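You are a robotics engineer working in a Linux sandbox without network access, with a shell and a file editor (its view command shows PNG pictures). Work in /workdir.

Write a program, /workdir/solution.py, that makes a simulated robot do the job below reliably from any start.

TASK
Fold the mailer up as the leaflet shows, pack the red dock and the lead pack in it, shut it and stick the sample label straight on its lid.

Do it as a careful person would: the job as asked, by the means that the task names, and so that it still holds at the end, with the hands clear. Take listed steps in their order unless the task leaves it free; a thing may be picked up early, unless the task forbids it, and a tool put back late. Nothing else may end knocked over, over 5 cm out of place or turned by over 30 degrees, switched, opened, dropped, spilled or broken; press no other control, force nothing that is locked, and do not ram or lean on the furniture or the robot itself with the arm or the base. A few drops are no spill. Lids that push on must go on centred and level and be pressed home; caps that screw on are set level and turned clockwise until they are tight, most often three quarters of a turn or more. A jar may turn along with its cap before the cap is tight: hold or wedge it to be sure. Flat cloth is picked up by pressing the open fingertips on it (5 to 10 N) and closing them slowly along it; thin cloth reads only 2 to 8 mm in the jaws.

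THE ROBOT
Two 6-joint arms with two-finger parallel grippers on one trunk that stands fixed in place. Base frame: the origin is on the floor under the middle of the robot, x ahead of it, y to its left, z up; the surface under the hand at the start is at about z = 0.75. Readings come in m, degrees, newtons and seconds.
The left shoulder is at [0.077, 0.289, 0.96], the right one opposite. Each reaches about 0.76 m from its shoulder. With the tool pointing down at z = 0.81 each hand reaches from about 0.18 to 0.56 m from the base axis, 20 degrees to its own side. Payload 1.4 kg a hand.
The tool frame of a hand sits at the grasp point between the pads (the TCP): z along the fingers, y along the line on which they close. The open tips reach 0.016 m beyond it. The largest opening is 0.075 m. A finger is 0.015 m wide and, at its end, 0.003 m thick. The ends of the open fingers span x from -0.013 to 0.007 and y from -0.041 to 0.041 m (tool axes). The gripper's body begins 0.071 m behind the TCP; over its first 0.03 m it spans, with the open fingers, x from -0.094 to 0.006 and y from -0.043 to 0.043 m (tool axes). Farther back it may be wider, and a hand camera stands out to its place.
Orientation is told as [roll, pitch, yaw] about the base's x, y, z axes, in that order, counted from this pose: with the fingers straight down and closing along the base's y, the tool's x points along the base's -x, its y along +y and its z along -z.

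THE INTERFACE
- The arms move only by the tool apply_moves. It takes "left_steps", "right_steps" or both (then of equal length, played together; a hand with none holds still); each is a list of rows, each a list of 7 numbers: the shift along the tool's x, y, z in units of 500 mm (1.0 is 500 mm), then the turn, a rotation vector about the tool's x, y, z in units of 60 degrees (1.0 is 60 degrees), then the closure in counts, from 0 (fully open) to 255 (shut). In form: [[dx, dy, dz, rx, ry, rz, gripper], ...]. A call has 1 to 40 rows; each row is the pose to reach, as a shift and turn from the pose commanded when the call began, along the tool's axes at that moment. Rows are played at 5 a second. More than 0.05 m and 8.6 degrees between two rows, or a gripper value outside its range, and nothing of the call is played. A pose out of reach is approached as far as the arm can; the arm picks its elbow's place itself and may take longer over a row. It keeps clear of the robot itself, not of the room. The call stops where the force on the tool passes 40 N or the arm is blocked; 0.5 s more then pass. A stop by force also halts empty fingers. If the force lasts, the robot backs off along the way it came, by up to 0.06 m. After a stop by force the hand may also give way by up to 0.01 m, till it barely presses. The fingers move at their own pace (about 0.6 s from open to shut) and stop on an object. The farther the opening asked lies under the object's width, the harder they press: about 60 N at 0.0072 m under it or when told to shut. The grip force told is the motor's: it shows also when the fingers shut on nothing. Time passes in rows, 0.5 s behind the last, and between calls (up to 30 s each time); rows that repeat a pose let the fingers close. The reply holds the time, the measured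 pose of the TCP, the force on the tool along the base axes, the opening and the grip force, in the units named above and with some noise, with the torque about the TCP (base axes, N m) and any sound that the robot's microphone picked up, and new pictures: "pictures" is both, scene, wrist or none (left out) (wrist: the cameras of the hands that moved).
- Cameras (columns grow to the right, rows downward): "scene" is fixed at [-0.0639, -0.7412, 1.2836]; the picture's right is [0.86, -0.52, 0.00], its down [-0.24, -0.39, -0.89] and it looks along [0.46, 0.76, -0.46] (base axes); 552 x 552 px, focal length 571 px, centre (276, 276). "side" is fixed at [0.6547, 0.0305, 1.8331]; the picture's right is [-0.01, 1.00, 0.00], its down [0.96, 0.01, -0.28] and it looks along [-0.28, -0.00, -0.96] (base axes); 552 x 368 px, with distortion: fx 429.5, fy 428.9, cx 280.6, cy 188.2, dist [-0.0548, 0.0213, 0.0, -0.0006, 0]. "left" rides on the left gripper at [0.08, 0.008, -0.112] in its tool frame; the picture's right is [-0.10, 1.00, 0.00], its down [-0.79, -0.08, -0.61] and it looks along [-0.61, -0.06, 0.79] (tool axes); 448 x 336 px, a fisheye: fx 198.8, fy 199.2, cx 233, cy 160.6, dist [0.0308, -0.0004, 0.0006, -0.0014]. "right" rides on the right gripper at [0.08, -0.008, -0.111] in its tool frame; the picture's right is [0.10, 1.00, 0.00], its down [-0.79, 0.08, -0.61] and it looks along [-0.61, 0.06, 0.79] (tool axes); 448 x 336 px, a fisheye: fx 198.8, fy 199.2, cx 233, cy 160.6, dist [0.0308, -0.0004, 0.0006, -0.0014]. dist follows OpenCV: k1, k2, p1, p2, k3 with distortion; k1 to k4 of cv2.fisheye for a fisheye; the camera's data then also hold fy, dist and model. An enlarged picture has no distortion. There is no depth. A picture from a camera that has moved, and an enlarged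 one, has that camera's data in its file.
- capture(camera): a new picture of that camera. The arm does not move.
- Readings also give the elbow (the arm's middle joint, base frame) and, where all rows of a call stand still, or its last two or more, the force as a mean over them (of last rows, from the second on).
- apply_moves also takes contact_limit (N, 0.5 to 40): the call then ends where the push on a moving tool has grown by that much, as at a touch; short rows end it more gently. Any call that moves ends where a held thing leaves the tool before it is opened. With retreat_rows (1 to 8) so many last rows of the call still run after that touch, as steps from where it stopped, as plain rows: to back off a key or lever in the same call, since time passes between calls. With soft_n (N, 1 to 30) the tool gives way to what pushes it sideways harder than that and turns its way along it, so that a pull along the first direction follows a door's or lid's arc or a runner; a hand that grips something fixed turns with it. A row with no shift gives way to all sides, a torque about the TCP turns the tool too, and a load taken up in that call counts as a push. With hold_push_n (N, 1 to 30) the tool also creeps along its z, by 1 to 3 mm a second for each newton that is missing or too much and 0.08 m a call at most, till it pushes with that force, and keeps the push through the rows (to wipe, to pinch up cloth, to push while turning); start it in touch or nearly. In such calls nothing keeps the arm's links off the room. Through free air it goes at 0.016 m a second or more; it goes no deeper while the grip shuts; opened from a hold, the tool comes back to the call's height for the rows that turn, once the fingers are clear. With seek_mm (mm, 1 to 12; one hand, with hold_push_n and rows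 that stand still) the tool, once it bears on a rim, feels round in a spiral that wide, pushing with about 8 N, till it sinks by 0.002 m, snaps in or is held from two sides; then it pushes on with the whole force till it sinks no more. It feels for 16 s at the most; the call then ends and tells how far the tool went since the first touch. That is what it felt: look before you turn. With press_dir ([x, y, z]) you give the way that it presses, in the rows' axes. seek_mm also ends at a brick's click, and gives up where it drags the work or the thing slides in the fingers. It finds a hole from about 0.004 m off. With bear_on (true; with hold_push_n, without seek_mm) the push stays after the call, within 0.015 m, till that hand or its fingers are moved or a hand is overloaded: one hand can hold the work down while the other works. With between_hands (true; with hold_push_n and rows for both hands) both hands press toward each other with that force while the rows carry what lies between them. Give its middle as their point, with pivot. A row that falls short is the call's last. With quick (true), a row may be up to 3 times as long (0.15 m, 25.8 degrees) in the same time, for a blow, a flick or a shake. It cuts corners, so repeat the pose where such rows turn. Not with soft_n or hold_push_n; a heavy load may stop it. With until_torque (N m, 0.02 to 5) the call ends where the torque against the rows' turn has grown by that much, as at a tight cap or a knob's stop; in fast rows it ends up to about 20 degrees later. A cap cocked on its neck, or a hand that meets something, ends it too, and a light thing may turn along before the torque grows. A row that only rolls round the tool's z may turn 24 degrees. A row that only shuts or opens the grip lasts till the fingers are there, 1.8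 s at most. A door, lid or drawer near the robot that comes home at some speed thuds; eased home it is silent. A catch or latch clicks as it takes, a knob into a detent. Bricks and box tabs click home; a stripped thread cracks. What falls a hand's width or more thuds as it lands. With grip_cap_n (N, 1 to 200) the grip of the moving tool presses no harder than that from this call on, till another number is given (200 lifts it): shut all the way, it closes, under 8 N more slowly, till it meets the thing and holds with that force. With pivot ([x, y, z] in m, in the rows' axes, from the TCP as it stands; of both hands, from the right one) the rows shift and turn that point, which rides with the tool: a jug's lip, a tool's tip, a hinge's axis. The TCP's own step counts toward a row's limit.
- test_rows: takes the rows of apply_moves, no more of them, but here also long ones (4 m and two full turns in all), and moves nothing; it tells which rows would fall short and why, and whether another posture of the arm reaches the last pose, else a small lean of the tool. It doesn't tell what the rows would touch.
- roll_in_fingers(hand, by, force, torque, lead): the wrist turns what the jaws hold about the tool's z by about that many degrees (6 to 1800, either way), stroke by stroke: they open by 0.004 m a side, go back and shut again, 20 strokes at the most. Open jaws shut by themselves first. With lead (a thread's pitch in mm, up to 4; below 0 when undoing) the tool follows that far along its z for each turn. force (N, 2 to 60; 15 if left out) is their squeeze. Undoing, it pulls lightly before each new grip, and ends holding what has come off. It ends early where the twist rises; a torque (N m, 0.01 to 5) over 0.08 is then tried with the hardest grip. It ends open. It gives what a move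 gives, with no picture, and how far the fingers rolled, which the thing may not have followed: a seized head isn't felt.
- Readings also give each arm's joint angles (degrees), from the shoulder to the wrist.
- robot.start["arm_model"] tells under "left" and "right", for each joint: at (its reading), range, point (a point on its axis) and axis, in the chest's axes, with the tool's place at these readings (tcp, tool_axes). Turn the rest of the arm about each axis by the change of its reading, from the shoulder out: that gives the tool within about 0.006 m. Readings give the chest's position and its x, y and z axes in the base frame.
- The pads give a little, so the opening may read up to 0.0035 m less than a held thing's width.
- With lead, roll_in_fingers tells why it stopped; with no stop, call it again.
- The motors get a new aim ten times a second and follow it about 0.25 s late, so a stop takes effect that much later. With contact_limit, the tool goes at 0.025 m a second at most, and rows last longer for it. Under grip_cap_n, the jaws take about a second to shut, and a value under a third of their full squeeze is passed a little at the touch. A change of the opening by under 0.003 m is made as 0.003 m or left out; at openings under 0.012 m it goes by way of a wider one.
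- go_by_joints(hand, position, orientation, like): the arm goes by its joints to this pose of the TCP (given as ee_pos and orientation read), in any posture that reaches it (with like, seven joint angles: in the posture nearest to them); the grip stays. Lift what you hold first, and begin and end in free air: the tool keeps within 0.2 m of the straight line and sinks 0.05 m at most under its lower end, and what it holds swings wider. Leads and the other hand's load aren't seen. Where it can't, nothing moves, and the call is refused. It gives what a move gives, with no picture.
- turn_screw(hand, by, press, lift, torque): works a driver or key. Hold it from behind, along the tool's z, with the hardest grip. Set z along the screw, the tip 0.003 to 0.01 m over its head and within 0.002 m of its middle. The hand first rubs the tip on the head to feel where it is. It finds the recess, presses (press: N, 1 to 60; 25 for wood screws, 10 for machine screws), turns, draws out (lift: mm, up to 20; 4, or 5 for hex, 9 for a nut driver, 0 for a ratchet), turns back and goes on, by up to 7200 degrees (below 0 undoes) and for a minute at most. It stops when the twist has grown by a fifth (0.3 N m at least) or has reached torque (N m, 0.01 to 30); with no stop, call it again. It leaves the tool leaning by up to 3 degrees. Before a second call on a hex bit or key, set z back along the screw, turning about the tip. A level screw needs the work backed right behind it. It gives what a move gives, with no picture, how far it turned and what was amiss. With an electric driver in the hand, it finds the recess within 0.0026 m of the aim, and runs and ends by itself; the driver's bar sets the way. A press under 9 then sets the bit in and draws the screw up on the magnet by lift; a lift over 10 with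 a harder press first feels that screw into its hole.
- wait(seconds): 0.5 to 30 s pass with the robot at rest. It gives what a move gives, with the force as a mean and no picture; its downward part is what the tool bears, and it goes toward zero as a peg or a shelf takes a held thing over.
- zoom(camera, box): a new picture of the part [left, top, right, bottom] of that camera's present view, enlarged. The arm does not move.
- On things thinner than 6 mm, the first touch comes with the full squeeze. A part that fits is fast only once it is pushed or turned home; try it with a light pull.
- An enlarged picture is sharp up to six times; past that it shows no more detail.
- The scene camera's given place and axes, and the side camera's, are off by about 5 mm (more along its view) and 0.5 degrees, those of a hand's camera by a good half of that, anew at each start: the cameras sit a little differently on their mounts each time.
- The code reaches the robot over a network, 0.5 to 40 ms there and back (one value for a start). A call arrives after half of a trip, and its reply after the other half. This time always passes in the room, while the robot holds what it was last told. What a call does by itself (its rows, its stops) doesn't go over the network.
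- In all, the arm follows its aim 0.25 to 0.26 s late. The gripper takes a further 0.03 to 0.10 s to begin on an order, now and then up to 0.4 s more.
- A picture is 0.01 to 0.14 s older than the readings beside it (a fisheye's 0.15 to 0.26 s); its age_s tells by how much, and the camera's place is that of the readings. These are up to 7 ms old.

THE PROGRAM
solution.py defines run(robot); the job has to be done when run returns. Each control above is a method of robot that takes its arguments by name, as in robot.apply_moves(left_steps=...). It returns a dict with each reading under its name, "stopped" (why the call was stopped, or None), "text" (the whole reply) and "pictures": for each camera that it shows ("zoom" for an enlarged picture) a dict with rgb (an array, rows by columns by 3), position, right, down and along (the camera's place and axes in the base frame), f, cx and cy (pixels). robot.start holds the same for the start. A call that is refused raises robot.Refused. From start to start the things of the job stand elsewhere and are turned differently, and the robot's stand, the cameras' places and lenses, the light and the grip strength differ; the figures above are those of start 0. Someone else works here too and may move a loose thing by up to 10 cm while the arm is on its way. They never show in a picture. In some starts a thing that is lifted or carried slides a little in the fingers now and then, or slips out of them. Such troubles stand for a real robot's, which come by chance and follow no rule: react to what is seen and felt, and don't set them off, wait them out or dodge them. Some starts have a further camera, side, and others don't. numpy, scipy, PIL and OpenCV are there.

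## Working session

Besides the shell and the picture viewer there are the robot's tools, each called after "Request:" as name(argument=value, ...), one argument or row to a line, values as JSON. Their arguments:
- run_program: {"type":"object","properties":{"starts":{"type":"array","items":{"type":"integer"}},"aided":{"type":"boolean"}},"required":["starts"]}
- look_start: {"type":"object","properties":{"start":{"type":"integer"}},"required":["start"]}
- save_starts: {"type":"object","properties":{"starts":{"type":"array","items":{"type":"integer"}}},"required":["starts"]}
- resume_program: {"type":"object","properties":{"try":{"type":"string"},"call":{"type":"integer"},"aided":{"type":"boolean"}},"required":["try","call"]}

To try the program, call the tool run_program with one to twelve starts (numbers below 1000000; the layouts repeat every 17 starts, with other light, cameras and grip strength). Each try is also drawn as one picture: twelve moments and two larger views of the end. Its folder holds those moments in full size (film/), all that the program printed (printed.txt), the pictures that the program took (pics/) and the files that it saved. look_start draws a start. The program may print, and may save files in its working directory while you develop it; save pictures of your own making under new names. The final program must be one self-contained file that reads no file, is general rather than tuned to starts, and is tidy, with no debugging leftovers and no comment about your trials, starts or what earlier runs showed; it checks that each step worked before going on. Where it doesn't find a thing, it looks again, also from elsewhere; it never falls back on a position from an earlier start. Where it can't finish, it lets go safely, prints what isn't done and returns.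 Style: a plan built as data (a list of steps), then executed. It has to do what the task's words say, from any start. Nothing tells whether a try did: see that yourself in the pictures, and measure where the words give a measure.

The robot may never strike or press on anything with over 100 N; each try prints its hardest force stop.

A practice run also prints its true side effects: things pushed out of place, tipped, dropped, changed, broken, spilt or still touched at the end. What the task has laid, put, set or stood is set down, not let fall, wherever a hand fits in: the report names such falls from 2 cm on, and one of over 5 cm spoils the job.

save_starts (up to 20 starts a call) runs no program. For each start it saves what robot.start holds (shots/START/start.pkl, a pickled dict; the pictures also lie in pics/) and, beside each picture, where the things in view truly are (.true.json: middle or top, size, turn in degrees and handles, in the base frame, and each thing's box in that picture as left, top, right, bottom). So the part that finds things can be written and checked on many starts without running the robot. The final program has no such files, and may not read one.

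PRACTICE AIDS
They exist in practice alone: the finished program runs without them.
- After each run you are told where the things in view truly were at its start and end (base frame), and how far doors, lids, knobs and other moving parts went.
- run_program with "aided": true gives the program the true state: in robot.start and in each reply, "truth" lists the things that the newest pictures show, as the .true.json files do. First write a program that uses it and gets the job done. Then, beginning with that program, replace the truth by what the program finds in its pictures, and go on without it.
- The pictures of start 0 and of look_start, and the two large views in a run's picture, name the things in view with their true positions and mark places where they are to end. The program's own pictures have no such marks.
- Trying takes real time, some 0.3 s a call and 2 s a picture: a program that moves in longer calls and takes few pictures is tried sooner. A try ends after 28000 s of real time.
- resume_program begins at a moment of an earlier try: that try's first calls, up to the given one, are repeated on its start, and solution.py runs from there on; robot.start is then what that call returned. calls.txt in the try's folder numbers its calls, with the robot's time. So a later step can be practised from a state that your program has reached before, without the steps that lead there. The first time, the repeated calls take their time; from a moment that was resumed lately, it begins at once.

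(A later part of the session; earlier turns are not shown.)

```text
truly, at the end (base frame, m): mailer middle [0.404, 0.017, 0.751], turned -87.0 degrees; red dock middle [0.403, 0.042, 0.776], turned 95.0 degrees; mailer inside top [0.408, 0.017, 0.752], turned -87.0 degrees; lead pack middle [0.412, -0.006, 0.762], turned 95.0 degrees; sample label middle [0.405, -0.004, 0.814], turned -87.0 degrees; mailer left wall top middle [0.4, 0.096, 0.815], turned to 95.0 degrees (shut 90.0, open 0.0); sample tray middle [0.315, -0.424, 0.756], turned 65.0 degrees; label feeder middle [0.478, 0.207, 0.787], turned -112.0 degrees; mailer left front ear middle [0.372, 0.094, 0.782], turned to 89.5 degrees (shut 90.0, open 0.0); mailer left outer wall middle [0.4, 0.098, 0.783], turned to 89.6 degrees (shut 90.0, open 0.0); mailer right wall top middle [0.408, -0.062, 0.815], turned to 89.1 degrees (shut 90.0, open 0.0); mailer left inner wall middle [0.401, 0.093, 0.783], turned to 84.4 degrees (shut 90.0, open 0.0); mailer left lid wing middle [0.401, 0.087, 0.789], turned to 96.7 degrees (shut 90.0, open 0.0); mailer right front ear middle [0.38, -0.063, 0.782], turned to 89.5 degrees (shut 90.0, open 0.0); mailer left back ear middle [0.429, 0.097, 0.781], turned to 89.5 degrees (shut 90.0, open 0.0); mailer right outer wall middle [0.409, -0.064, 0.783], turned to 89.6 degrees (shut 90.0, open 0.0)
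truly, parts that move: mailer left front ear turns from 90 (shut) to 0 (open) degrees: -0 at the start, -18.1 to 150.9 on the way, 89.5 at the end; mailer left outer wall turns from 90 (shut) to 0 (open) degrees: -0 at the start, -1.7 to 90.4 on the way, 89.6 at the end; mailer left wall top turns from 90 (shut) to 0 (open) degrees: -0 at the start, -0.3 to 96.3 on the way, 95 at the end; mailer front wall turns from 90 (shut) to 0 (open) degrees: 0 at the start, 0 to 145.9 on the way, 89.4 at the end; mailer left inner wall turns from 90 (shut) to 0 (open) degrees: -0 at the start, -0 to 140.1 on the way, 84.4 at the end; mailer right inner wall turns from 90 (shut) to 0 (open) degrees: -0 at the start, -0 to 131.2 on the way, 90.2 at the end; mailer left back ear turns from 90 (shut) to 0 (open) degrees: 0 at the start, -27.7 to 151 on the way, 89.5 at the end; mailer right wall top turns from 90 (shut) to 0 (open) degrees: -0 at the start, -0 to 89.5 on the way, 89.1 at the end
While trying to raise the front wall: the right hand lost its way.
While trying to fold in the left front ear: the left hand lost its way.
While trying to roll in the left wall: a move fell short: stopped in row 7 (left hand): the force on the tool passed its limit at 44 N (the readings are from after the stop); the commanded pose is now the measured one.
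While trying to roll in the left wall: a move fell short: stopped in row 8 (left hand): the force on the tool passed its limit at 50 N (the readings are from after the stop); the commanded pose is now the measured one.

start 180: the program ran to its end; ended at 1260 s after 694 calls; force stops 0; side effects: none; picture: runs/117_start180/film.png
truly, at the start (base frame, m): mailer middle [0.288, 0.114, 0.751], turned -62.0 degrees; red dock middle [0.484, -0.221, 0.778], turned 28.0 degrees; mailer inside top [0.291, 0.116, 0.752], turned -62.0 degrees; lead pack middle [0.445, -0.137, 0.764], turned 22.0 degrees; sample label middle [0.218, 0.475, 0.825], turned -91.0 degrees; mailer left back ear middle [0.312, 0.241, 0.751], turned to 0.0 degrees (shut 90.0, open 0.0); mailer left lid wing middle [0.389, 0.277, 0.751], turned to 0.0 degrees (shut 90.0, open 0.0); mailer back wall middle [0.361, 0.153, 0.751], turned to -0.0 degrees (shut 90.0, open 0.0); mailer lid middle [0.434, 0.191, 0.751], turned to -0.0 degrees (shut 90.0, open 0.0); mailer left outer wall middle [0.235, 0.214, 0.751], turned to -0.0 degrees (shut 90.0, open 0.0); mailer left wall top middle [0.219, 0.244, 0.751], turned to -0.0 degrees (shut 90.0, open 0.0); mailer left inner wall middle [0.203, 0.273, 0.751], turned to -0.0 degrees (shut 90.0, open 0.0); mailer tuck flap middle [0.503, 0.228, 0.751], turned to -0.0 degrees (shut 90.0, open 0.0); mailer left front ear middle [0.169, 0.165, 0.751], turned to -0.0 degrees (shut 90.0, open 0.0); label feeder middle [0.261, 0.474, 0.787], turned -91.0 degrees; mailer right lid wing middle [0.479, 0.106, 0.751], turned to 0.0 degrees (shut 90.0, open 0.0)
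truly, at the end (base frame, m): mailer middle [0.399, 0.036, 0.751], turned -109.0 degrees; red dock middle [0.412, 0.056, 0.776], turned 71.0 degrees; mailer inside top [0.403, 0.035, 0.752], turned -109.0 degrees; lead pack middle [0.399, 0.011, 0.762], turned 67.0 degrees; sample label middle [0.396, 0.02, 0.814], turned -109.0 degrees; mailer left wall top middle [0.425, 0.111, 0.815], turned to 94.9 degrees (shut 90.0, open 0.0); label feeder middle [0.261, 0.474, 0.787], turned -91.0 degrees; mailer left front ear middle [0.397, 0.12, 0.782], turned to 89.5 degrees (shut 90.0, open 0.0); mailer left outer wall middle [0.426, 0.113, 0.783], turned to 89.6 degrees (shut 90.0, open 0.0); mailer left lid wing middle [0.423, 0.104, 0.789], turned to 91.1 degrees (shut 90.0, open 0.0); mailer left inner wall middle [0.424, 0.108, 0.783], turned to 84.5 degrees (shut 90.0, open 0.0); sample tray middle [0.465, -0.18, 0.756], turned 25.0 degrees; mailer right wall top middle [0.374, -0.038, 0.815], turned to 91.5 degrees (shut 90.0, open 0.0); mailer front wall middle [0.351, 0.053, 0.783], turned to 89.4 degrees (shut 90.0, open 0.0); mailer tuck flap middle [0.353, 0.052, 0.782], turned to 88.1 degrees (shut 90.0, open 0.0); mailer left back ear middle [0.451, 0.101, 0.781], turned to 89.5 degrees (shut 90.0, open 0.0)
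truly, parts that move: mailer left back ear turns from 90 (shut) to 0 (open) degrees: 0 at the start, -29.5 to 150.2 on the way, 89.5 at the end; mailer left lid wing turns from 90 (shut) to 0 (open) degrees: 0 at the start, 0 to 157.6 on the way, 91.1 at the end; mailer back wall turns from 90 (shut) to 0 (open) degrees: -0 at the start, -0 to 150.9 on the way, 90.9 at the end; mailer lid turns from 90 (shut) to 0 (open) degrees: -0 at the start, -96.3 to 91.5 on the way, 91.5 at the end; mailer left outer wall turns from 90 (shut) to 0 (open) degrees: -0 at the start, -0 to 90.4 on the way, 89.6 at the end; mailer left wall top turns from 90 (shut) to 0 (open) degrees: -0 at the start, -0.1 to 96.2 on the way, 94.9 at the end; mailer left inner wall turns from 90 (shut) to 0 (open) degrees: -0 at the start, -0 to 138.3 on the way, 84.5 at the end; mailer tuck flap turns from 90 (shut) to 0 (open) degrees: -0 at the start, -0 to 116.5 on the way, 88.1 at the end

start 181: the program ran to its end; ended at 1497 s after 837 calls; force stops 0; side effects: none; picture: runs/117_start181/film.png
truly, at the start (base frame, m): mailer middle [0.299, -0.054, 0.751], turned -118.0 degrees; red dock middle [0.29, -0.374, 0.778], turned -72.0 degrees; mailer inside top [0.303, -0.056, 0.752], turned -118.0 degrees; lead pack middle [0.38, -0.35, 0.764], turned -78.0 degrees; sample label middle [0.424, 0.238, 0.825], turned -80.0 degrees; mailer front wall middle [0.227, -0.015, 0.751], turned to 0.0 degrees (shut 90.0, open 0.0); mailer right back ear middle [0.323, -0.182, 0.751], turned to 0.0 degrees (shut 90.0, open 0.0); mailer left front ear middle [0.276, 0.073, 0.751], turned to -0.0 degrees (shut 90.0, open 0.0); mailer right lid wing middle [0.399, -0.218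, 0.751], turned to 0.0 degrees (shut 90.0, open 0.0); mailer left outer wall middle [0.353, 0.045, 0.751], turned to -0.0 degrees (shut 90.0, open 0.0); mailer right wall top middle [0.23, -0.184, 0.751], turned to -0.0 degrees (shut 90.0, open 0.0); mailer right inner wall middle [0.214, -0.214, 0.751], turned to -0.0 degrees (shut 90.0, open 0.0); mailer right outer wall middle [0.246, -0.154, 0.751], turned to -0.0 degrees (shut 90.0, open 0.0); sample tray middle [0.333, -0.362, 0.756], turned -75.0 degrees; mailer left wall top middle [0.369, 0.075, 0.751], turned to -0.0 degrees (shut 90.0, open 0.0); mailer right front ear middle [0.18, -0.105, 0.751], turned to -0.0 degrees (shut 90.0, open 0.0)
truly, at the end (base frame, m): mailer middle [0.378, -0.029, 0.751], turned -92.0 degrees; red dock middle [0.385, -0.003, 0.776], turned -91.0 degrees; mailer inside top [0.382, -0.029, 0.752], turned -92.0 degrees; lead pack middle [0.376, -0.054, 0.762], turned -92.0 degrees; sample label middle [0.375, -0.052, 0.814], turned -92.0 degrees; sample tray middle [0.333, -0.362, 0.756], turned -75.0 degrees; mailer right wall top middle [0.375, -0.107, 0.815], turned to 90.9 degrees (shut 90.0, open 0.0); mailer right front ear middle [0.346, -0.106, 0.782], turned to 89.5 degrees (shut 90.0, open 0.0); mailer right outer wall middle [0.375, -0.11, 0.783], turned to 89.6 degrees (shut 90.0, open 0.0); label feeder middle [0.467, 0.246, 0.787], turned -80.0 degrees; mailer right inner wall middle [0.375, -0.104, 0.784], turned to 88.4 degrees (shut 90.0, open 0.0); mailer right lid wing middle [0.376, -0.097, 0.789], turned to 99.4 degrees (shut 90.0, open 0.0); mailer left wall top middle [0.381, 0.05, 0.815], turned to 94.9 degrees (shut 90.0, open 0.0); mailer lid middle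 [0.378, -0.029, 0.813], turned to 91.5 degrees (shut 90.0, open 0.0); mailer left front ear middle [0.352, 0.051, 0.782], turned to 89.5 degrees (shut 90.0, open 0.0); mailer left outer wall middle [0.381, 0.052, 0.783], turned to 89.6 degrees (shut 90.0, open 0.0)
truly, parts that move: mailer front wall turns from 90 (shut) to 0 (open) degrees: 0 at the start, 0 to 147.8 on the way, 89.4 at the end; mailer right back ear turns from 90 (shut) to 0 (open) degrees: 0 at the start, -27.7 to 151.1 on the way, 89.5 at the end; mailer left front ear turns from 90 (shut) to 0 (open) degrees: -0 at the start, -23.6 to 146.9 on the way, 89.5 at the end; mailer right lid wing turns from 90 (shut) to 0 (open) degrees: 0 at the start, 0 to 169.1 on the way, 99.4 at the end; mailer left outer wall turns from 90 (shut) to 0 (open) degrees: -0 at the start, -0 to 90.4 on the way, 89.6 at the end; mailer right wall top turns from 90 (shut) to 0 (open) degrees: -0 at the start, -2 to 91.5 on the way, 90.9 at the end; mailer right inner wall turns from 90 (shut) to 0 (open) degrees: -0 at the start, -0 to 130.4 on the way, 88.4 at the end; mailer right outer wall turns from 90 (shut) to 0 (open) degrees: -0 at the start, -0 to 90.4 on the way, 89.6 at the end
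While trying to raise the front wall: the left hand lost its way.
While trying to raise the front wall: the left hand lost its way.
While trying to kink the right flap: the right hand lost its way.
While trying to pack the dock: the dock is not in the hand.

start 172: the program ran to its end; ended at 1294 s after 712 calls; force stops 0; side effects: none; picture: runs/117_start172/film.png
truly, at the start (base frame, m): mailer middle [0.443, -0.197, 0.751], turned -73.0 degrees; red dock middle [0.367, -0.479, 0.778], turned 34.0 degrees; mailer inside top [0.447, -0.195, 0.752], turned -73.0 degrees; lead pack middle [0.319, -0.4, 0.764], turned 28.0 degrees; sample label middle [0.545, 0.189, 0.825], turned -109.0 degrees; mailer front wall middle [0.364, -0.221, 0.751], turned to 0.0 degrees (shut 90.0, open 0.0); mailer right front ear middle [0.395, -0.317, 0.751], turned to -0.0 degrees (shut 90.0, open 0.0); mailer left front ear middle [0.336, -0.124, 0.751], turned to -0.0 degrees (shut 90.0, open 0.0); mailer left inner wall middle [0.391, -0.023, 0.751], turned to -0.0 degrees (shut 90.0, open 0.0); mailer left wall top middle [0.401, -0.056, 0.751], turned to -0.0 degrees (shut 90.0, open 0.0); mailer left outer wall middle [0.411, -0.088, 0.751], turned to -0.0 degrees (shut 90.0, open 0.0); sample tray middle [0.344, -0.441, 0.756], turned 31.0 degrees; mailer right outer wall middle [0.476, -0.305, 0.751], turned to -0.0 degrees (shut 90.0, open 0.0); mailer right wall top middle [0.486, -0.338, 0.751], turned to -0.0 degrees (shut 90.0, open 0.0); mailer left back ear middle [0.492, -0.077, 0.751], turned to 0.0 degrees (shut 90.0, open 0.0); mailer right inner wall middle [0.496, -0.37, 0.751], turned to -0.0 degrees (shut 90.0, open 0.0)
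truly, at the end (base frame, m): mailer middle [0.364, -0.094, 0.751], turned -92.0 degrees; red dock middle [0.369, -0.072, 0.776], turned 90.0 degrees; mailer inside top [0.368, -0.095, 0.752], turned -92.0 degrees; lead pack middle [0.363, -0.123, 0.762], turned 89.0 degrees; sample label middle [0.368, -0.115, 0.814], turned -90.0 degrees; mailer right wall top middle [0.362, -0.173, 0.815], turned to 90.4 degrees (shut 90.0, open 0.0); mailer right front ear middle [0.333, -0.172, 0.782], turned to 89.5 degrees (shut 90.0, open 0.0); mailer right outer wall middle [0.362, -0.175, 0.783], turned to 89.6 degrees (shut 90.0, open 0.0); mailer right lid wing middle [0.363, -0.165, 0.789], turned to 95.3 degrees (shut 90.0, open 0.0); mailer right inner wall middle [0.362, -0.17, 0.784], turned to 88.9 degrees (shut 90.0, open 0.0); mailer right back ear middle [0.391, -0.174, 0.781], turned to 89.5 degrees (shut 90.0, open 0.0); mailer lid middle [0.365, -0.094, 0.813], turned to 91.5 degrees (shut 90.0, open 0.0); mailer front wall middle [0.313, -0.093, 0.783], turned to 89.4 degrees (shut 90.0, open 0.0); mailer tuck flap middle [0.315, -0.093, 0.782], turned to 88.1 degrees (shut 90.0, open 0.0); sample tray middle [0.343, -0.441, 0.756], turned 32.0 degrees; mailer back wall middle [0.415, -0.096, 0.783], turned to 90.9 degrees (shut 90.0, open 0.0)
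truly, parts that move: mailer front wall turns from 90 (shut) to 0 (open) degrees: 0 at the start, 0 to 142.8 on the way, 89.4 at the end; mailer right front ear turns from 90 (shut) to 0 (open) degrees: -0 at the start, -9.6 to 149.3 on the way, 89.5 at the end; mailer left front ear turns from 90 (shut) to 0 (open) degrees: -0 at the start, -9.6 to 153.2 on the way, 89.5 at the end; mailer left inner wall turns from 90 (shut) to 0 (open) degrees: -0 at the start, -0 to 138.3 on the way, 84.5 at the end; mailer left wall top turns from 90 (shut) to 0 (open) degrees: -0 at the start, -0.1 to 96.2 on the way, 94.9 at the end; mailer left outer wall turns from 90 (shut) to 0 (open) degrees: -0 at the start, -0 to 90.4 on the way, 89.6 at the end; mailer right outer wall turns from 90 (shut) to 0 (open) degrees: -0 at the start, -0 to 91.1 on the way, 89.6 at the end; mailer right wall top turns from 90 (shut) to 0 (open) degrees: -0 at the start, -0.9 to 90.7 on the way, 90.4 at the end
While trying to raise the front wall: the right hand lost its way.
While trying to bend the tuck: the mailer is not as it was.

start 175: the program ran to its end; ended at 1278 s after 704 calls; force stops 0; side effects: none; picture: runs/117_start175/film.png
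truly, at the start (base frame, m): mailer middle [0.398, 0.147, 0.751], turned -76.0 degrees; red dock middle [0.532, -0.17, 0.779], turned -2.0 degrees; mailer inside top [0.402, 0.148, 0.752], turned -76.0 degrees; lead pack middle [0.539, -0.077, 0.765], turned -8.0 degrees; sample label middle [0.277, 0.476, 0.825], turned -60.0 degrees; mailer left front ear middle [0.296, 0.225, 0.751], turned to -0.0 degrees (shut 90.0, open 0.0); mailer left outer wall middle [0.372, 0.256, 0.751], turned to -0.0 degrees (shut 90.0, open 0.0); mailer left wall top middle [0.364, 0.29, 0.751], turned to -0.0 degrees (shut 90.0, open 0.0); mailer left inner wall middle [0.356, 0.322, 0.751], turned to -0.0 degrees (shut 90.0, open 0.0); mailer front wall middle [0.318, 0.127, 0.751], turned to -0.0 degrees (shut 90.0, open 0.0); mailer left back ear middle [0.454, 0.264, 0.751], turned to -0.0 degrees (shut 90.0, open 0.0); mailer back wall middle [0.479, 0.166, 0.751], turned to 0.0 degrees (shut 90.0, open 0.0); mailer right front ear middle [0.343, 0.029, 0.751], turned to -0.0 degrees (shut 90.0, open 0.0); label feeder middle [0.314, 0.498, 0.787], turned -60.0 degrees; mailer left lid wing middle [0.536, 0.279, 0.751], turned to 0.0 degrees (shut 90.0, open 0.0); mailer right outer wall middle [0.425, 0.037, 0.751], turned to 0.1 degrees (shut 90.0, open 0.0)
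truly, at the end (base frame, m): mailer middle [0.38, 0.058, 0.751], turned -71.0 degrees; red dock middle [0.382, 0.085, 0.776], turned -71.0 degrees; mailer inside top [0.384, 0.059, 0.752], turned -71.0 degrees; lead pack middle [0.391, 0.036, 0.762], turned -70.0 degrees; sample label middle [0.388, 0.038, 0.814], turned -70.0 degrees; mailer left wall top middle [0.355, 0.133, 0.815], turned to 90.4 degrees (shut 90.0, open 0.0); mailer left outer wall middle [0.354, 0.135, 0.783], turned to 89.6 degrees (shut 90.0, open 0.0); mailer left front ear middle [0.328, 0.123, 0.782], turned to 89.5 degrees (shut 90.0, open 0.0); mailer left inner wall middle [0.356, 0.13, 0.784], turned to 88.9 degrees (shut 90.0, open 0.0); mailer left lid wing middle [0.359, 0.123, 0.789], turned to 98.5 degrees (shut 90.0, open 0.0); label feeder middle [0.314, 0.497, 0.787], turned -60.0 degrees; mailer lid middle [0.38, 0.058, 0.813], turned to 91.5 degrees (shut 90.0, open 0.0); mailer front wall middle [0.332, 0.041, 0.783], turned to 89.4 degrees (shut 90.0, open 0.0); mailer tuck flap middle [0.334, 0.042, 0.782], turned to 88.1 degrees (shut 90.0, open 0.0); mailer back wall middle [0.428, 0.074, 0.783], turned to 90.9 degrees (shut 90.0, open 0.0); mailer right wall top middle [0.405, -0.017, 0.815], turned to 95.1 degrees (shut 90.0, open 0.0)
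truly, parts that move: mailer left front ear turns from 90 (shut) to 0 (open) degrees: -0 at the start, -10.5 to 147.5 on the way, 89.5 at the end; mailer left outer wall turns from 90 (shut) to 0 (open) degrees: -0 at the start, -0 to 90.4 on the way, 89.6 at the end; mailer left wall top turns from 90 (shut) to 0 (open) degrees: -0 at the start, -1.7 to 90.8 on the way, 90.4 at the end; mailer left inner wall turns from 90 (shut) to 0 (open) degrees: -0 at the start, -0.4 to 137.8 on the way, 88.9 at the end; mailer front wall turns from 90 (shut) to 0 (open) degrees: -0 at the start, -0 to 143.2 on the way, 89.4 at the end; mailer left back ear turns from 90 (shut) to 0 (open) degrees: -0 at the start, -27.3 to 146.9 on the way, 89.5 at the end; mailer back wall turns from 90 (shut) to 0 (open) degrees: 0 at the start, 0 to 149.1 on the way, 90.9 at the end; mailer right front ear turns from 90 (shut) to 0 (open) degrees: -0 at the start, -10.5 to 148.2 on the way, 89.5 at the end
While trying to raise the front wall: a move fell short: out of reach.
While trying to kink the left flap: the left hand lost its way.

start 177: the program ran to its end; ended at 1184 s after 656 calls; force stops 0; side effects: none; picture: runs/117_start177/film.png
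truly, at the start (base frame, m): mailer middle [0.453, 0.157, 0.751], turned -102.0 degrees; red dock middle [0.5, -0.262, 0.778], turned 32.0 degrees; mailer inside top [0.457, 0.157, 0.752], turned -102.0 degrees; lead pack middle [0.455, -0.18, 0.764], turned 26.0 degrees; sample label middle [0.46, 0.447, 0.825], turned -57.0 degrees; mailer front wall middle [0.372, 0.174, 0.751], turned to 0.0 degrees (shut 90.0, open 0.0); mailer left front ear middle [0.394, 0.272, 0.751], turned to -0.0 degrees (shut 90.0, open 0.0); mailer right front ear middle [0.353, 0.075, 0.751], turned to -0.0 degrees (shut 90.0, open 0.0); mailer left outer wall middle [0.476, 0.268, 0.751], turned to -0.0 degrees (shut 90.0, open 0.0); mailer right outer wall middle [0.43, 0.047, 0.751], turned to -0.0 degrees (shut 90.0, open 0.0); mailer left wall top middle [0.482, 0.302, 0.751], turned to -0.0 degrees (shut 90.0, open 0.0); mailer right wall top middle [0.423, 0.013, 0.751], turned to -0.0 degrees (shut 90.0, open 0.0); mailer back wall middle [0.534, 0.141, 0.751], turned to -0.0 degrees (shut 90.0, open 0.0); mailer left inner wall middle [0.489, 0.335, 0.751], turned to -0.0 degrees (shut 90.0, open 0.0); mailer left back ear middle [0.553, 0.24, 0.751], turned to 0.0 degrees (shut 90.0, open 0.0); mailer right inner wall middle [0.417, -0.02, 0.751], turned to -0.0 degrees (shut 90.0, open 0.0)
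truly, at the end (base frame, m): mailer middle [0.394, 0.046, 0.751], turned -91.0 degrees; red dock middle [0.397, 0.071, 0.776], turned 90.0 degrees; mailer inside top [0.398, 0.046, 0.752], turned -91.0 degrees; lead pack middle [0.397, 0.021, 0.762], turned 89.0 degrees; sample label middle [0.392, 0.025, 0.814], turned -91.0 degrees; mailer left wall top middle [0.395, 0.125, 0.815], turned to 94.9 degrees (shut 90.0, open 0.0); mailer left front ear middle [0.366, 0.125, 0.782], turned to 89.5 degrees (shut 90.0, open 0.0); mailer left outer wall middle [0.395, 0.127, 0.783], turned to 89.6 degrees (shut 90.0, open 0.0); mailer left lid wing middle [0.396, 0.117, 0.789], turned to 93.9 degrees (shut 90.0, open 0.0); mailer left inner wall middle [0.395, 0.122, 0.783], turned to 84.5 degrees (shut 90.0, open 0.0); mailer left back ear middle [0.423, 0.124, 0.781], turned to 89.5 degrees (shut 90.0, open 0.0); sample tray middle [0.478, -0.223, 0.756], turned 29.0 degrees; mailer lid middle [0.394, 0.046, 0.813], turned to 91.5 degrees (shut 90.0, open 0.0); mailer front wall middle [0.343, 0.047, 0.783], turned to 89.4 degrees (shut 90.0, open 0.0); mailer tuck flap middle [0.345, 0.047, 0.782], turned to 88.1 degrees (shut 90.0, open 0.0); mailer right wall top middle [0.393, -0.033, 0.815], turned to 90.0 degrees (shut 90.0, open 0.0)
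truly, parts that move: mailer front wall turns from 90 (shut) to 0 (open) degrees: 0 at the start, 0 to 143.8 on the way, 89.4 at the end; mailer left front ear turns from 90 (shut) to 0 (open) degrees: -0 at the start, -11.6 to 148.9 on the way, 89.5 at the end; mailer right front ear turns from 90 (shut) to 0 (open) degrees: -0 at the start, -11.6 to 154.8 on the way, 89.5 at the end; mailer left outer wall turns from 90 (shut) to 0 (open) degrees: -0 at the start, -0 to 90.4 on the way, 89.6 at the end; mailer right outer wall turns from 90 (shut) to 0 (open) degrees: -0 at the start, -0 to 90.8 on the way, 89.6 at the end; mailer left wall top turns from 90 (shut) to 0 (open) degrees: -0 at the start, -0 to 96.2 on the way, 94.9 at the end; mailer right wall top turns from 90 (shut) to 0 (open) degrees: -0 at the start, -0 to 90.7 on the way, 90 at the end; mailer back wall turns from 90 (shut) to 0 (open) degrees: -0 at the start, -0 to 152.4 on the way, 90.9 at the end
While trying to raise the front wall: the left hand lost its way.

start 184: the program ran to its end; ended at 1411 s after 808 calls; force stops 0; side effects: none; picture: runs/117_start184/film.png
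truly, at the start (base frame, m): mailer middle [0.462, 0.048, 0.751], turned -126.0 degrees; red dock middle [0.529, -0.246, 0.778], turned 157.0 degrees; mailer inside top [0.465, 0.046, 0.752], turned -126.0 degrees; lead pack middle [0.488, -0.33, 0.764], turned 151.0 degrees; sample label middle [0.478, 0.387, 0.825], turned -117.0 degrees; mailer right inner wall middle [0.355, -0.097, 0.751], turned to -0.0 degrees (shut 90.0, open 0.0); mailer right wall top middle [0.375, -0.07, 0.751], turned to -0.0 degrees (shut 90.0, open 0.0); mailer front wall middle [0.395, 0.097, 0.751], turned to 0.0 degrees (shut 90.0, open 0.0); mailer right outer wall middle [0.395, -0.043, 0.751], turned to -0.0 degrees (shut 90.0, open 0.0); mailer right front ear middle [0.336, 0.015, 0.751], turned to -0.0 degrees (shut 90.0, open 0.0); mailer left front ear middle [0.456, 0.178, 0.751], turned to -0.0 degrees (shut 90.0, open 0.0); mailer right back ear middle [0.468, -0.081, 0.751], turned to 0.0 degrees (shut 90.0, open 0.0); mailer left outer wall middle [0.529, 0.14, 0.751], turned to -0.0 degrees (shut 90.0, open 0.0); mailer right lid wing middle [0.538, -0.127, 0.751], turned to 0.0 degrees (shut 90.0, open 0.0); mailer left wall top middle [0.549, 0.167, 0.751], turned to -0.0 degrees (shut 90.0, open 0.0); sample tray middle [0.509, -0.287, 0.756], turned 154.0 degrees
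truly, at the end (base frame, m): mailer middle [0.407, 0.02, 0.751], turned -116.0 degrees; red dock middle [0.421, 0.04, 0.776], turned 64.0 degrees; mailer inside top [0.411, 0.018, 0.752], turned -116.0 degrees; lead pack middle [0.4, -0.005, 0.762], turned 63.0 degrees; sample label middle [0.395, 0.004, 0.814], turned -117.0 degrees; mailer left front ear middle [0.416, 0.103, 0.782], turned to 89.5 degrees (shut 90.0, open 0.0); mailer left wall top middle [0.442, 0.091, 0.815], turned to 95.4 degrees (shut 90.0, open 0.0); mailer right wall top middle [0.373, -0.051, 0.815], turned to 91.4 degrees (shut 90.0, open 0.0); label feeder middle [0.516, 0.367, 0.787], turned -118.0 degrees; mailer left outer wall middle [0.443, 0.093, 0.783], turned to 89.6 degrees (shut 90.0, open 0.0); mailer left lid wing middle [0.438, 0.083, 0.789], turned to 96.2 degrees (shut 90.0, open 0.0); mailer left inner wall middle [0.44, 0.088, 0.783], turned to 84.0 degrees (shut 90.0, open 0.0); mailer right outer wall middle [0.372, -0.053, 0.783], turned to 89.6 degrees (shut 90.0, open 0.0); sample tray middle [0.509, -0.287, 0.756], turned 154.0 degrees; mailer front wall middle [0.361, 0.042, 0.783], turned to 89.4 degrees (shut 90.0, open 0.0); mailer tuck flap middle [0.363, 0.042, 0.782], turned to 88.1 degrees (shut 90.0, open 0.0)
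truly, parts that move: mailer right inner wall turns from 90 (shut) to 0 (open) degrees: -0 at the start, -0 to 131 on the way, 88 at the end; mailer right wall top turns from 90 (shut) to 0 (open) degrees: -0 at the start, -0 to 91.7 on the way, 91.4 at the end; mailer front wall turns from 90 (shut) to 0 (open) degrees: 0 at the start, 0 to 144.3 on the way, 89.4 at the end; mailer right outer wall turns from 90 (shut) to 0 (open) degrees: -0 at the start, -0 to 91 on the way, 89.6 at the end; mailer right front ear turns from 90 (shut) to 0 (open) degrees: -0 at the start, -12.6 to 153.4 on the way, 89.5 at the end; mailer left front ear turns from 90 (shut) to 0 (open) degrees: -0 at the start, -12.6 to 146.7 on the way, 89.5 at the end; mailer right back ear turns from 90 (shut) to 0 (open) degrees: 0 at the start, -27.5 to 149.6 on the way, 89.5 at the end; mailer left outer wall turns from 90 (shut) to 0 (open) degrees: -0 at the start, -0 to 90.4 on the way, 89.6 at the end
While trying to raise the front wall: the left hand lost its way.
While trying to pack the pack: the pack is gone.

start 185: the program ran to its end; ended at 900 s after 477 calls; force stops 0; side effects: none; picture: runs/117_start185/film.png
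truly, at the start (base frame, m): mailer middle [0.344, 0.068, 0.751], turned -74.0 degrees; red dock middle [0.565, -0.26, 0.778], turned 112.0 degrees; mailer inside top [0.347, 0.069, 0.752], turned -74.0 degrees; lead pack middle [0.477, -0.291, 0.764], turned 106.0 degrees; sample label middle [0.384, 0.352, 0.825], turned -101.0 degrees; mailer left outer wall middle [0.312, 0.177, 0.751], turned to -0.0 degrees (shut 90.0, open 0.0); mailer left front ear middle [0.238, 0.143, 0.751], turned to -0.0 degrees (shut 90.0, open 0.0); mailer left wall top middle [0.303, 0.21, 0.751], turned to -0.0 degrees (shut 90.0, open 0.0); mailer left inner wall middle [0.294, 0.242, 0.751], turned to -0.0 degrees (shut 90.0, open 0.0); mailer front wall middle [0.264, 0.045, 0.751], turned to 0.0 degrees (shut 90.0, open 0.0); mailer left back ear middle [0.394, 0.187, 0.751], turned to 0.0 degrees (shut 90.0, open 0.0); mailer back wall middle [0.423, 0.091, 0.751], turned to -0.0 degrees (shut 90.0, open 0.0); mailer left lid wing middle [0.476, 0.206, 0.751], turned to 0.0 degrees (shut 90.0, open 0.0); mailer right front ear middle [0.293, -0.051, 0.751], turned to -0.0 degrees (shut 90.0, open 0.0); mailer right outer wall middle [0.375, -0.04, 0.751], turned to -0.0 degrees (shut 90.0, open 0.0); label feeder middle [0.426, 0.344, 0.787], turned -101.0 degrees
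truly, at the end (base frame, m): mailer middle [0.4, 0.008, 0.751], turned -88.0 degrees; red dock middle [0.565, -0.26, 0.778], turned 112.0 degrees; mailer inside top [0.404, 0.008, 0.752], turned -88.0 degrees; lead pack middle [0.477, -0.291, 0.764], turned 106.0 degrees; sample label middle [0.384, 0.352, 0.825], turned -101.0 degrees; label feeder middle [0.426, 0.344, 0.787], turned -101.0 degrees; mailer left inner wall middle [0.395, 0.189, 0.751], turned to 0.0 degrees (shut 90.0, open 0.0); mailer left wall top middle [0.396, 0.155, 0.751], turned to -0.0 degrees (shut 90.0, open 0.0); mailer left front ear middle [0.367, 0.091, 0.782], turned to 74.3 degrees (shut 90.0, open 0.0); mailer right wall top middle [0.403, -0.071, 0.816], turned to 78.0 degrees (shut 90.0, open 0.0); mailer right front ear middle [0.373, -0.072, 0.782], turned to 89.4 degrees (shut 90.0, open 0.0); mailer left outer wall middle [0.397, 0.121, 0.751], turned to 0.0 degrees (shut 90.0, open 0.0); mailer left lid wing middle [0.493, 0.107, 0.842], turned to 1.0 degrees (shut 90.0, open 0.0); mailer right outer wall middle [0.403, -0.073, 0.783], turned to 89.6 degrees (shut 90.0, open 0.0); mailer right inner wall middle [0.403, -0.068, 0.785], turned to 101.2 degrees (shut 90.0, open 0.0); mailer right lid wing middle [0.491, -0.081, 0.854], turned to 37.6 degrees (shut 90.0, open 0.0)
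truly, parts that move: mailer left outer wall turns from 90 (shut) to 0 (open) degrees: -0 at the start, -0 to 0.5 on the way, 0 at the end; mailer left front ear turns from 90 (shut) to 0 (open) degrees: -0 at the start, -11 to 139.7 on the way, 74.3 at the end; mailer left wall top turns from 90 (shut) to 0 (open) degrees: -0 at the start, -0 to -0 on the way, -0 at the end; mailer left inner wall turns from 90 (shut) to 0 (open) degrees: -0 at the start, -0 to -0 on the way, 0 at the end; mailer front wall turns from 90 (shut) to 0 (open) degrees: 0 at the start, 0 to 143.5 on the way, 88 at the end; mailer left back ear turns from 90 (shut) to 0 (open) degrees: 0 at the start, -45.4 to 172 on the way, 103.1 at the end; mailer back wall turns from 90 (shut) to 0 (open) degrees: -0 at the start, -0 to 154.8 on the way, 88.1 at the end; mailer left lid wing turns from 90 (shut) to 0 (open) degrees: 0 at the start, 0 to 3.2 on the way, 1 at the end
Stopped: no try to fold in the left front ear worked. Not done: fold in the left front ear, fold in the right front ear, kink the right flap, straighten the front wall, straighten the back wall, roll in the right wall, kink the left flap, straighten the front wall, straighten the back wall, roll in the left wall, bend the tuck, bend the left wing, crease the left wing, bend the right wing, crease the right wing, place the mailer for packing, pack the pack, pack the dock, crease the left wing anew, crease the right wing anew, place the mailer for the label, stand the lid up, shut the lid, stick the label on, press the label down.
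```

```bash
cd /workdir; grep -v "^  key\|^why" runs/117_start170/log.txt | sed -n 1,125p | cut -c1-140
```

```text
## find the blank
cal 6 1 0.5633355573196273 [np.int64(0), np.int64(0)]
fixed True
fixed True
   find dock 1.3
   find label 2.5
   find pack 1.9
## raise the front wall
   plan left 0 0.11 [-0.4 -0.2  0.  -0.1  0.5] 0.25 [ 0.7  0.8 -0.2 -0.1 -0.7]
   near 0.57 [-1.4  1.4 -2.7] [ 1.2  0.4 -0.1]
    feel [-1.1]
    feel [-0.1]
    feel [2.2 5. ]
     8 @54 [-1. -2.  2.] [0.] 3 [6] 3/0/0/0 w 50 50
     9 @55 [-1. -1.  2.] [0.6] 11 [13] 11/0/0/0 w 50 50
     10 @56 [-2. -2.  1.] [1.] 18 [20] 18/0/0/0 w 50 50
     11 @57 [-3. -3.  1.] [1.1] 26 [27] 26/-0/0/0 w 50 50
== @63 t80 q0.47/2 front=9 FEL=2 IR=-2 OR=2 TR=-2 tuck=-2 M 360 42 -16
## raise the front wall
   plan left 0 0.07 [-0.3 -0.1 -0.1  0.   0.1] 0.17 [ 1.   0.6  0.4 -0.4 -0.8]
   near 0.51 [-2.5  3.8 -1.9] [ 1.1  0.3 -0.2]
    feel [-0.6]
    feel [1.1 2.3]
     8 @71 [ 0. -1.  1.] [0.] 6 [14] 6/-0/0/0 w 50 50
     9 @72 [ 2. -1.  3.] [0.2] 16 [25] 16/-0/0/0 w 50 50
     10 @73 [ 5. -1.  3.] [0.6] 30 [40] 30/0/0/0 w 50 50
     11 @74 [ 3. -0. -3.] [1.1] 52 [56] 52/-0/0/0 w 50 50
     12 @75 [-14.   2.  -7.] [1.2] 85 [72] 85/0/0/0 w 50 50
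     13 @76 [-9.  3. -3.] [-0.1] 100 [90] 100/0/0/0 w 50 50
     13 @77 [-7.  3. -3.] [-1.] 98 [90] 98/0/0/0 w 50 50
     13 @78 [-2.  3. -3.] [-1.6] 94 [90] 94/0/0/0 w 50 50
== @84 t113 q0.48/1 front=51 IR=-2 OR=2 TR=-2 tuck=-2 M 362 40 -16
## set the front wall upright
   plan right 0 0.02 [-0.6 -0.   0.4  0.2  0.4  0.1  0.2] 0.0 [-1.3  0.9 -0.1  0.2  0.7]
   near 0.19 [-17.3  -2.5   4. ] [ 4.  -0.3 -1.6]
     3 @88 [-6.  1.  4.] [0.] 68 [70] 68/0/0/0 w 0 0
     4 @89 [-4.  3.  1.] [-0.6] 86 [89] 86/0/0/0 w 0 0
     5 @90 [-1.  5.  1.] [-1.] 102 [109] 102/0/0/0 w 0 0
     6 @91 [-1.  4.  0.] [-1.2] 118 [128] 118/0/0/0 w 0 0
     7 @92 [-1.  3.  2.] [-1.2] 137 [147] 137/0/0/0 w 0 0
== @99 t153 q0.46/2 front=82 IR=-2 OR=2 TR=-2 tuck=-2 M 361 43 -16
## lift a wing
   place 8.0 313.8 0.21 [0.294 0.05 ] -15
   place 18.6 67.8 1.2 [ 0.337 -0.011] -5
   plan left 0.01 [-0.4]
   near 0.48 [-3.4 -3.3  5.3] [1.  0.9 0.8]
     6 @104 [-2.  1. -2.] [0. 0.] -99 [] 81/-0/0/0 w 2 0
     7 @105 [-3.  1. -3.] [-0.2  0.1] -99 [] 81/-0/0/0 w 2 0
     7 @106 [-3.  1. -3.] [-0.5  0.3] -99 [] 81/-0/0/0 w 2 0
     7 @107 [-3.  1. -3.] [-0.8  0.4] -99 [] 81/-0/0/0 w 2 0
== @112 t184 q0.48/2 front=81 IL=3(0) IR=-2 OR=2 TL=-2 M 297 49 -15
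   find dock 1.1
   find label 2.5
   find pack 1.9
## lift a wing
   place 6.8 11.4 0.03 [0.293 0.035] -12
   place 17.2 7.1 4.24 [0.292 0.001] 8
   plan left 0 0.12 [0. 0. 0. 0. 0.] 0.19 [ 0.4 -0.5  0.1 -0.1 -0.6]
   near 0.52 [-8.7  0.3  2.5] [-0.1 -0.2  0.3]
    feel [3.5]
    feel [-1.5 -2.2]
     8 @130 [0. 1. 4.] [0.] 1 [6] 81/-0/1/0 w 50 50
     9 @131 [-0. -0.  3.] [0.8] 8 [13] 81/-0/8/0 w 50 50
     10 @132 [-2.  1. -4.] [1.4] 22 [20] 81/-0/22/0 w 50 50
     11 @133 [-3.  3. -5.] [0.7] 31 [27] 81/-0/31/0 w 50 50
     11 @134 [-2.  4. -8.] [-0.3] 34 [27] 81/-0/34/0 w 50 50
     11 @135 [ 5. 40. -3.] [-1.8] 12 [27] 81/-0/12/0 w 49 50
TROUBLE the left hand lost its way
== @142 t232 q0.48/1 front=81 IL=2 IR=-2 OR=2 TL=-2 WL=12 M 300 49 -16
## lift a wing
   plan left 0 0.09 [ 0.1  0.1 -0.2  0.   0. ] 0.0 [ 0.9 -0.1 -0.   0.1 -0.4]
   near 0.52 [-4.6  0.5  3.7] [ 0.1 -0.1  0.1]
    feel [ 0.  -3.4]
     8 @147 [-1. -1. -2.] [0.] 24 [25] 81/-0/24/0 w 50 50
     9 @148 [-1. -6.  4.] [-0.3] 30 [40] 81/-0/30/0 w 50 50
     10 @149 [ 0.  6. -4.] [0.7] 64 [56] 81/-0/64/0 w 50 50
     11 @150 [-3.  8. -8.] [-0.2] 80 [70] 81/-0/80/0 w 50 50
     11 @151 [-3.  7. -9.] [-1.3] 80 [70] 81/-0/80/0 w 50 50
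     11 @152 [-2.  3. -7.] [-2.4] 78 [70] 81/-0/78/0 w 50 50
== @158 t257 q0.50/1 front=81 IL=2 IR=-2 OR=2 TL=-2 WL=41 M 301 48 -16
## raise the back wall
   plan left 0 0.03 [-1.2] 0.12 [ 0.1 -0.1  0.6 -0.3 -0.2]
   near 0.5 [4.4 2.3 3.7] [-0.4 -0.3  0.1]
    feel [-1.8 -0.4  1.2]
     6 @163 [-1. -0.  2.] [0.] 3/2 [8, -1] 63/3/41/0 w 1 0
     7 @164 [-2.  0. -5.] [0.3] 7/6 [25, -4] 64/7/40/0 w 1 0
     8 @165 [ -8.   1. -13.] [-0.5] 8/4 [50, -22] 65/8/40/0 w 1 0
     9 @166 [-18.  -1. -23.] [-0.9] 10/4 [75, -41] 65/10/41/0 w 1 0
TROUBLE the left hand lost its way
== @174 t288 q0.44/3 back=127(-0?) BER=2 front=66 IL=2 IR=-2 lid=-10(4?) OR=2 TL=-2 WL=12(41?) M 292 50 -16
## set the front wall upright
   plan left 2 1.54 [-1.  -0.8 -0.7  1.  -2.7  0.1  1.8] 1.46 [0.8 0.7 1.7 0.3 0.2]
   place 3.8 7.6 1.54 [ 0.393 -0.015] -1
   plan left 1.56 [-3.3]
TROUBLE there is no room for the left hand
== @179 t300 q0.45/3 back=128(-0?) BER=2 front=66 IL=2 IR=-2 lid=-9(4?) OR=2 TL=-2 WL=11(41?) M 293 51 -16
   find dock 1.1
   find label 2.5
   find pack 1.9
## set the front wall upright
   plan left 2 1.68 [-0.6 -1.  -1.   0.1 -2.  -0.4  2.3] 1.41 [-0.1  1.4  1.   0.2 -0.2]
   place 6.4 7.5 1.68 [ 0.411 -0.024] -1
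   plan left 1.5 [-3.4]
TROUBLE there is no room for the left hand
== @194 t324 q0.44/3 back=128(-0?) BER=3(0) front=66 IL=2 IR=-2 lid=-8(4?) OR=3(0) TL=-2 WL=9(41?) M 292 49 -16
   find dock 1.1
   find label 2.5
   find pack 1.9
## set the front wall upright
   plan left 2 1.66 [-0.7 -1.  -1.1  0.4 -1.   0.   1.5] 1.33 [ 0.7  1.   1.8 -0.  -1.1]
   place 3.2 7.5 1.66 [0.403 0.026] 1
   plan left 1.54 [-3.4]
TROUBLE there is no room for the left hand
== @209 t346 q0.44/3 back=127(-0?) BER=5(0) front=66 IL=2 IR=-2 lid=-8(4?) OR=2 TL=-2 WL=7(41?) M 292 50 -16
   find dock 1.1
   find label 2.6
   find pack 1.9
## set the front wall upright
   plan left 2 1.69 [-0.8 -0.7 -0.9  0.6 -1.7 -0.3  1.4] 1.4 [ 0.5  1.2  1.4  0.1 -1.2]
   place 5.3 7.6 1.69 [ 0.396 -0.004] 14
   plan left 1.51 [-3.3]
TROUBLE there is no room for the left hand
== @224 t367 q0.45/2 back=124(-0?) BEL=2 BER=-10(0) front=66 IL=3(-0) lid=-8(4?) tuck=-8(0?) WL=-6(41?) WR=-9(0?) M 290 50 -15
   find dock 1.1
   find label 2.5
```

```bash
cd /workdir && cat src/g_acalib.py; sed -n 1,75p src/f_rig.py
```

```text
# ---------------------------------------------------------------- calibration on the flat blank
TIP_BOX = (170, 105, 296, 199)
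TIP_CORNERS = np.array([mm(5.5, -38.8, -0.3), mm(5.5, 38.8, -0.3)])


def fingertips(arm, view):
    """The directions in which the camera sees both open fingertips, dark against card or bench: a list that is empty if it does not."""
    light, camera = view.smooth.max(-1), inv(arm.told) @ view.told
    h, w = light.shape
    dark = (light < 0.5 * np.percentile(light[:h // 3], 60)) & ~is_bench(view.smooth)
    labels = cv2.connectedComponents(cv2.morphologyEx(dark.astype(np.uint8), cv2.MORPH_OPEN, np.ones((3, 3))))[1]
    fingers, tips = np.isin(labels, np.setdiff1d(labels[-5], [0])), []
    for half in (np.arange(w) < w / 2, np.arange(w) >= w / 2):
        v, u = np.nonzero(fingers & half)
        if len(v) < 500:
            return []
        tips.append([u[v < v.min() + 4].mean(), v.min() - 0.5])
    around, rays = view.colours(np.array(tips)[:, None] + [[0, -6], [-7, -4], [7, -4]]), view.rays(tips)
    off = rays - unit(apply(inv(camera), TIP_CORNERS))
    likely = (is_card(around) | is_bench(around)).all() and norm(off).max() < 0.1 and norm(off[0] - off[1]) < 0.05
    return [(arm, camera, rays)] * bool(likely)


def fit_arms(rig, sightings, tips, M):
    """Fits joint offsets, camera mounts and the blank's pose to what the hands saw of the blank."""
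    spread = np.r_[np.radians([1.5, 2, 2, 4, 4, 2]), np.radians([0.5] * 3), [0.005] * 3]

    def unpack(x):
        for k, arm in enumerate(rig.arms.values()):
            y = x[3 + 12 * k:15 + 12 * k] * spread
            arm.offset, arm.mount = y[:6], pose(rv(y[6:9]), y[9:])
        return M @ flat_pose(0.03 * x[0], 0.03 * x[1], 3 * x[2], 0)

    def misfit(x):
        blank, r = unpack(x), [x]
        for arm, q, lean, camera, on_blank, weight in sightings:
            seen, model = blank @ on_blank @ inv(camera) @ inv(arm.mount), arm.true_pose(q, lean)
            r += [weight * (seen - model)[:3, 3] / 0.0013, weight * log_rot(seen[:3, :3].T @ model[:3, :3]) / np.radians(0.25)]
        for arm, camera, rays in tips:
            r.append((unit(apply(inv(arm.mount @ camera), TIP_CORNERS)) - rays).ravel() / 0.001)
        return np.concatenate(r)
    fit = least_squares(misfit, np.zeros(27), loss='soft_l1', f_scale=2, max_nfev=15)
    return unpack(fit.x), misfit(fit.x)


def sighting(arm, view, M, weight=1.0):
    T = camera_from_blank(view, M)
    if T is None:
        return []
    camera = inv(arm.told) @ view.told
    return [(arm, arm.q.copy(), arm.lean.copy(), camera, inv(M) @ T, weight)]


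def home_pose(arm):
    return pose(tool_axes(0, 0, 15 * arm.s), [0.29, 0.28 * arm.s, 0.95])


CALIBRATION_POSES = [(40, 0, 100, 0, 0, 0), (20, 0, 55, 0, 0, 40), (-70, 0, 60, 10, -25, 70), (80, -30, 60, 0, -25, 20),
                     (20, 130, 70, -35, -10, -20), (0, 80, 60, 20, -10, -40)]


def fixed_views(rig):
    """Pictures from the fixed cameras, with the hands out of their way."""
    for arm in rig.arms.values():
        rig.travel(arm, home_pose(arm))
    rig.flush()
    return {camera: View(rig.call('capture', camera=camera)['pictures'][camera]) for camera in rig.robot.start['pictures'] if camera not in SIDE}


def card_moved(before, after):
    was, now = before.smooth, after.smooth
    return (is_card(was) & is_bench(now)).sum() > 120 and (is_bench(was) & is_card(now)).sum() > 120


def calibrate(rig):
    """The hands look at the flat blank from several sides, which tells where it lies and how far the arms' readings are off."""
    before = fixed_views(rig)
    M = find_flat(before.values(), blank_mask(0.005, 0.32), 0, is_card, is_bench)[0]
    sightings, tips = [], []
    for arm in rig.arms.values():
        s = arm.s
        for k, (x, y, z, roll, pitch, yaw) in enumerate(CALIBRATION_POSES):
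            T = rig.free_pose(arm, M @ pose(tool_axes(-s * roll, pitch, -s * yaw), mm(x, s * y, z)))
            if T is None:
                continue
            with contextlib.suppress(Trouble):
                rig.travel(arm, T)
                rig.calm(arm)
                sightings += sighting(arm, rig.hand_view(arm), M)
                if k and not any(seen[0] is arm for seen in tips):
                    tips += fingertips(arm, rig.hand_view(arm, TIP_BOX))
            if k == 0:
                M, _ = fit_arms(rig, sightings, tips, M)
        rig.travel(arm, home_pose(arm))
    rig.fixed = fixed_views(rig)
    if len(sightings) < 4 or any(card_moved(before[camera], view) for camera, view in rig.fixed.items()):
        raise Trouble('the blank was not seen lying still')
    M, r = fit_arms(rig, sightings, tips, M)
    log('cal', len(sightings), len(tips), np.sqrt((r[27:] ** 2).mean()), [(is_card(before[c].smooth) & is_bench(v.smooth)).sum() for c, v in rig.fixed.items()])  # DEV
    if r[27:].std() > 2:
        raise Trouble('the pictures of the blank do not agree')
    rig.room.M, rig.room.folds = M, dict.fromkeys(NAMES[1:], 0.0)
    for view in rig.fixed.values():
        T = camera_from_blank(view, M, (14, 9, 6, 4, 3))
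        log('fixed', T is not None)  # DEV
        view.T = view.T if T is None else T


# ---------------------------------------------------------------- motion
NO_PUSH, FULL_SQUEEZE = np.zeros(3), 200
LEANS = rot(unit(RANDOM.standard_normal((1500, 3))), np.linspace(0, 45, 1500))


class Arm:
    """One arm: its readings, its command, and how its true pose differs from what is read."""

    def __init__(self, hand, reading):
        self.hand, self.s = hand, SIDE[hand]
        self.offset, self.lean, self.mount = np.zeros(6), np.zeros(6), np.eye(4)
        self.opening, self.sent_opening, self.at_work = OPEN, OPEN, False
        self.load, self.load_line = None, None      # what it carries, and points along its middle in the hand's frame
        self.update(reading)
        self.relax()

    def update(self, reading):
        h = self.hand
        self.told = pose(tool_axes(*reading[h + '_orientation']), reading[h + '_ee_pos']) @ TIP
        self.q = ik(h, self.told)
        self.width = reading[h + '_gripper_width']
        self.force = np.array(reading[h + '_contact_force'], float)

    def relax(self):
        """The command has become the measured pose."""
        self.command, self.aim, self.push, self.queue = self.q.copy(), self.q.copy(), NO_PUSH, np.zeros((0, 7))

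    def error(self, q, lean=0.0):
        return self.offset + SAG * gravity_load(self.hand, q) - BACKLASH * lean

    def true_pose(self, q, lean=0.0):
        return fk(self.hand, q + self.error(q, lean))

    @property
    def pose(self):
        return self.true_pose(self.q, self.lean)

    @property
    def goal(self):
        return self.true_pose(self.aim)

    def solve(self, T):
        """Joint readings at which the hand truly is at T."""
        q = ik(self.hand, T)
        return q - self.error(q)

    def within_reach(self, T, margin=8):
        """T, leaned about the fingertips no more than the arm needs, or None."""
        leaned = pose(LEANS @ T[:3, :3], T[:3, 3])
        fine = joint_margin(self.solve(leaned)) > margin
        return leaned[fine.argmax()] if fine.any() else None

    def bodies(self, T=None, opening=None, push=None):
        """The arm's balls where it truly is and where its command lies."""
        T, opening, push = (self.goal, self.opening, self.push) if T is None else (T, opening, push)
        q = self.solve(T)
        return arm_balls(self.hand, np.stack([ik(self.hand, T), q + give(self.hand, q, push)]), opening)

    def commands(self, q, openings, pushes):
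        """The joint command for each step of a way: led by friction and by the push."""
        leans, last = [], self.aim if self.push.any() or len(self.queue) else self.q
        for step in q:
            self.lean = np.clip(self.lean + (step - last) / np.radians(0.2), -1, 1)
            leans.append(self.lean)
            last = step
        self.aim, self.push, self.opening = q[-1], pushes[-1], openings[-1]
        return np.c_[q + (0.85 * FRICTION + BACKLASH) * np.array(leans) + give(self.hand, q, pushes), openings]

    def queued(self, count=0):
        """The last command sent and those that wait, the last one repeated till so many wait."""
        rows = np.r_[[[*self.command, self.sent_opening]], self.queue]
        return rows[np.minimum(np.arange(max(count + 1, len(rows))), len(rows) - 1)]

    def rows(self, count):
        """Takes so many commands off the queue, as rows."""
```

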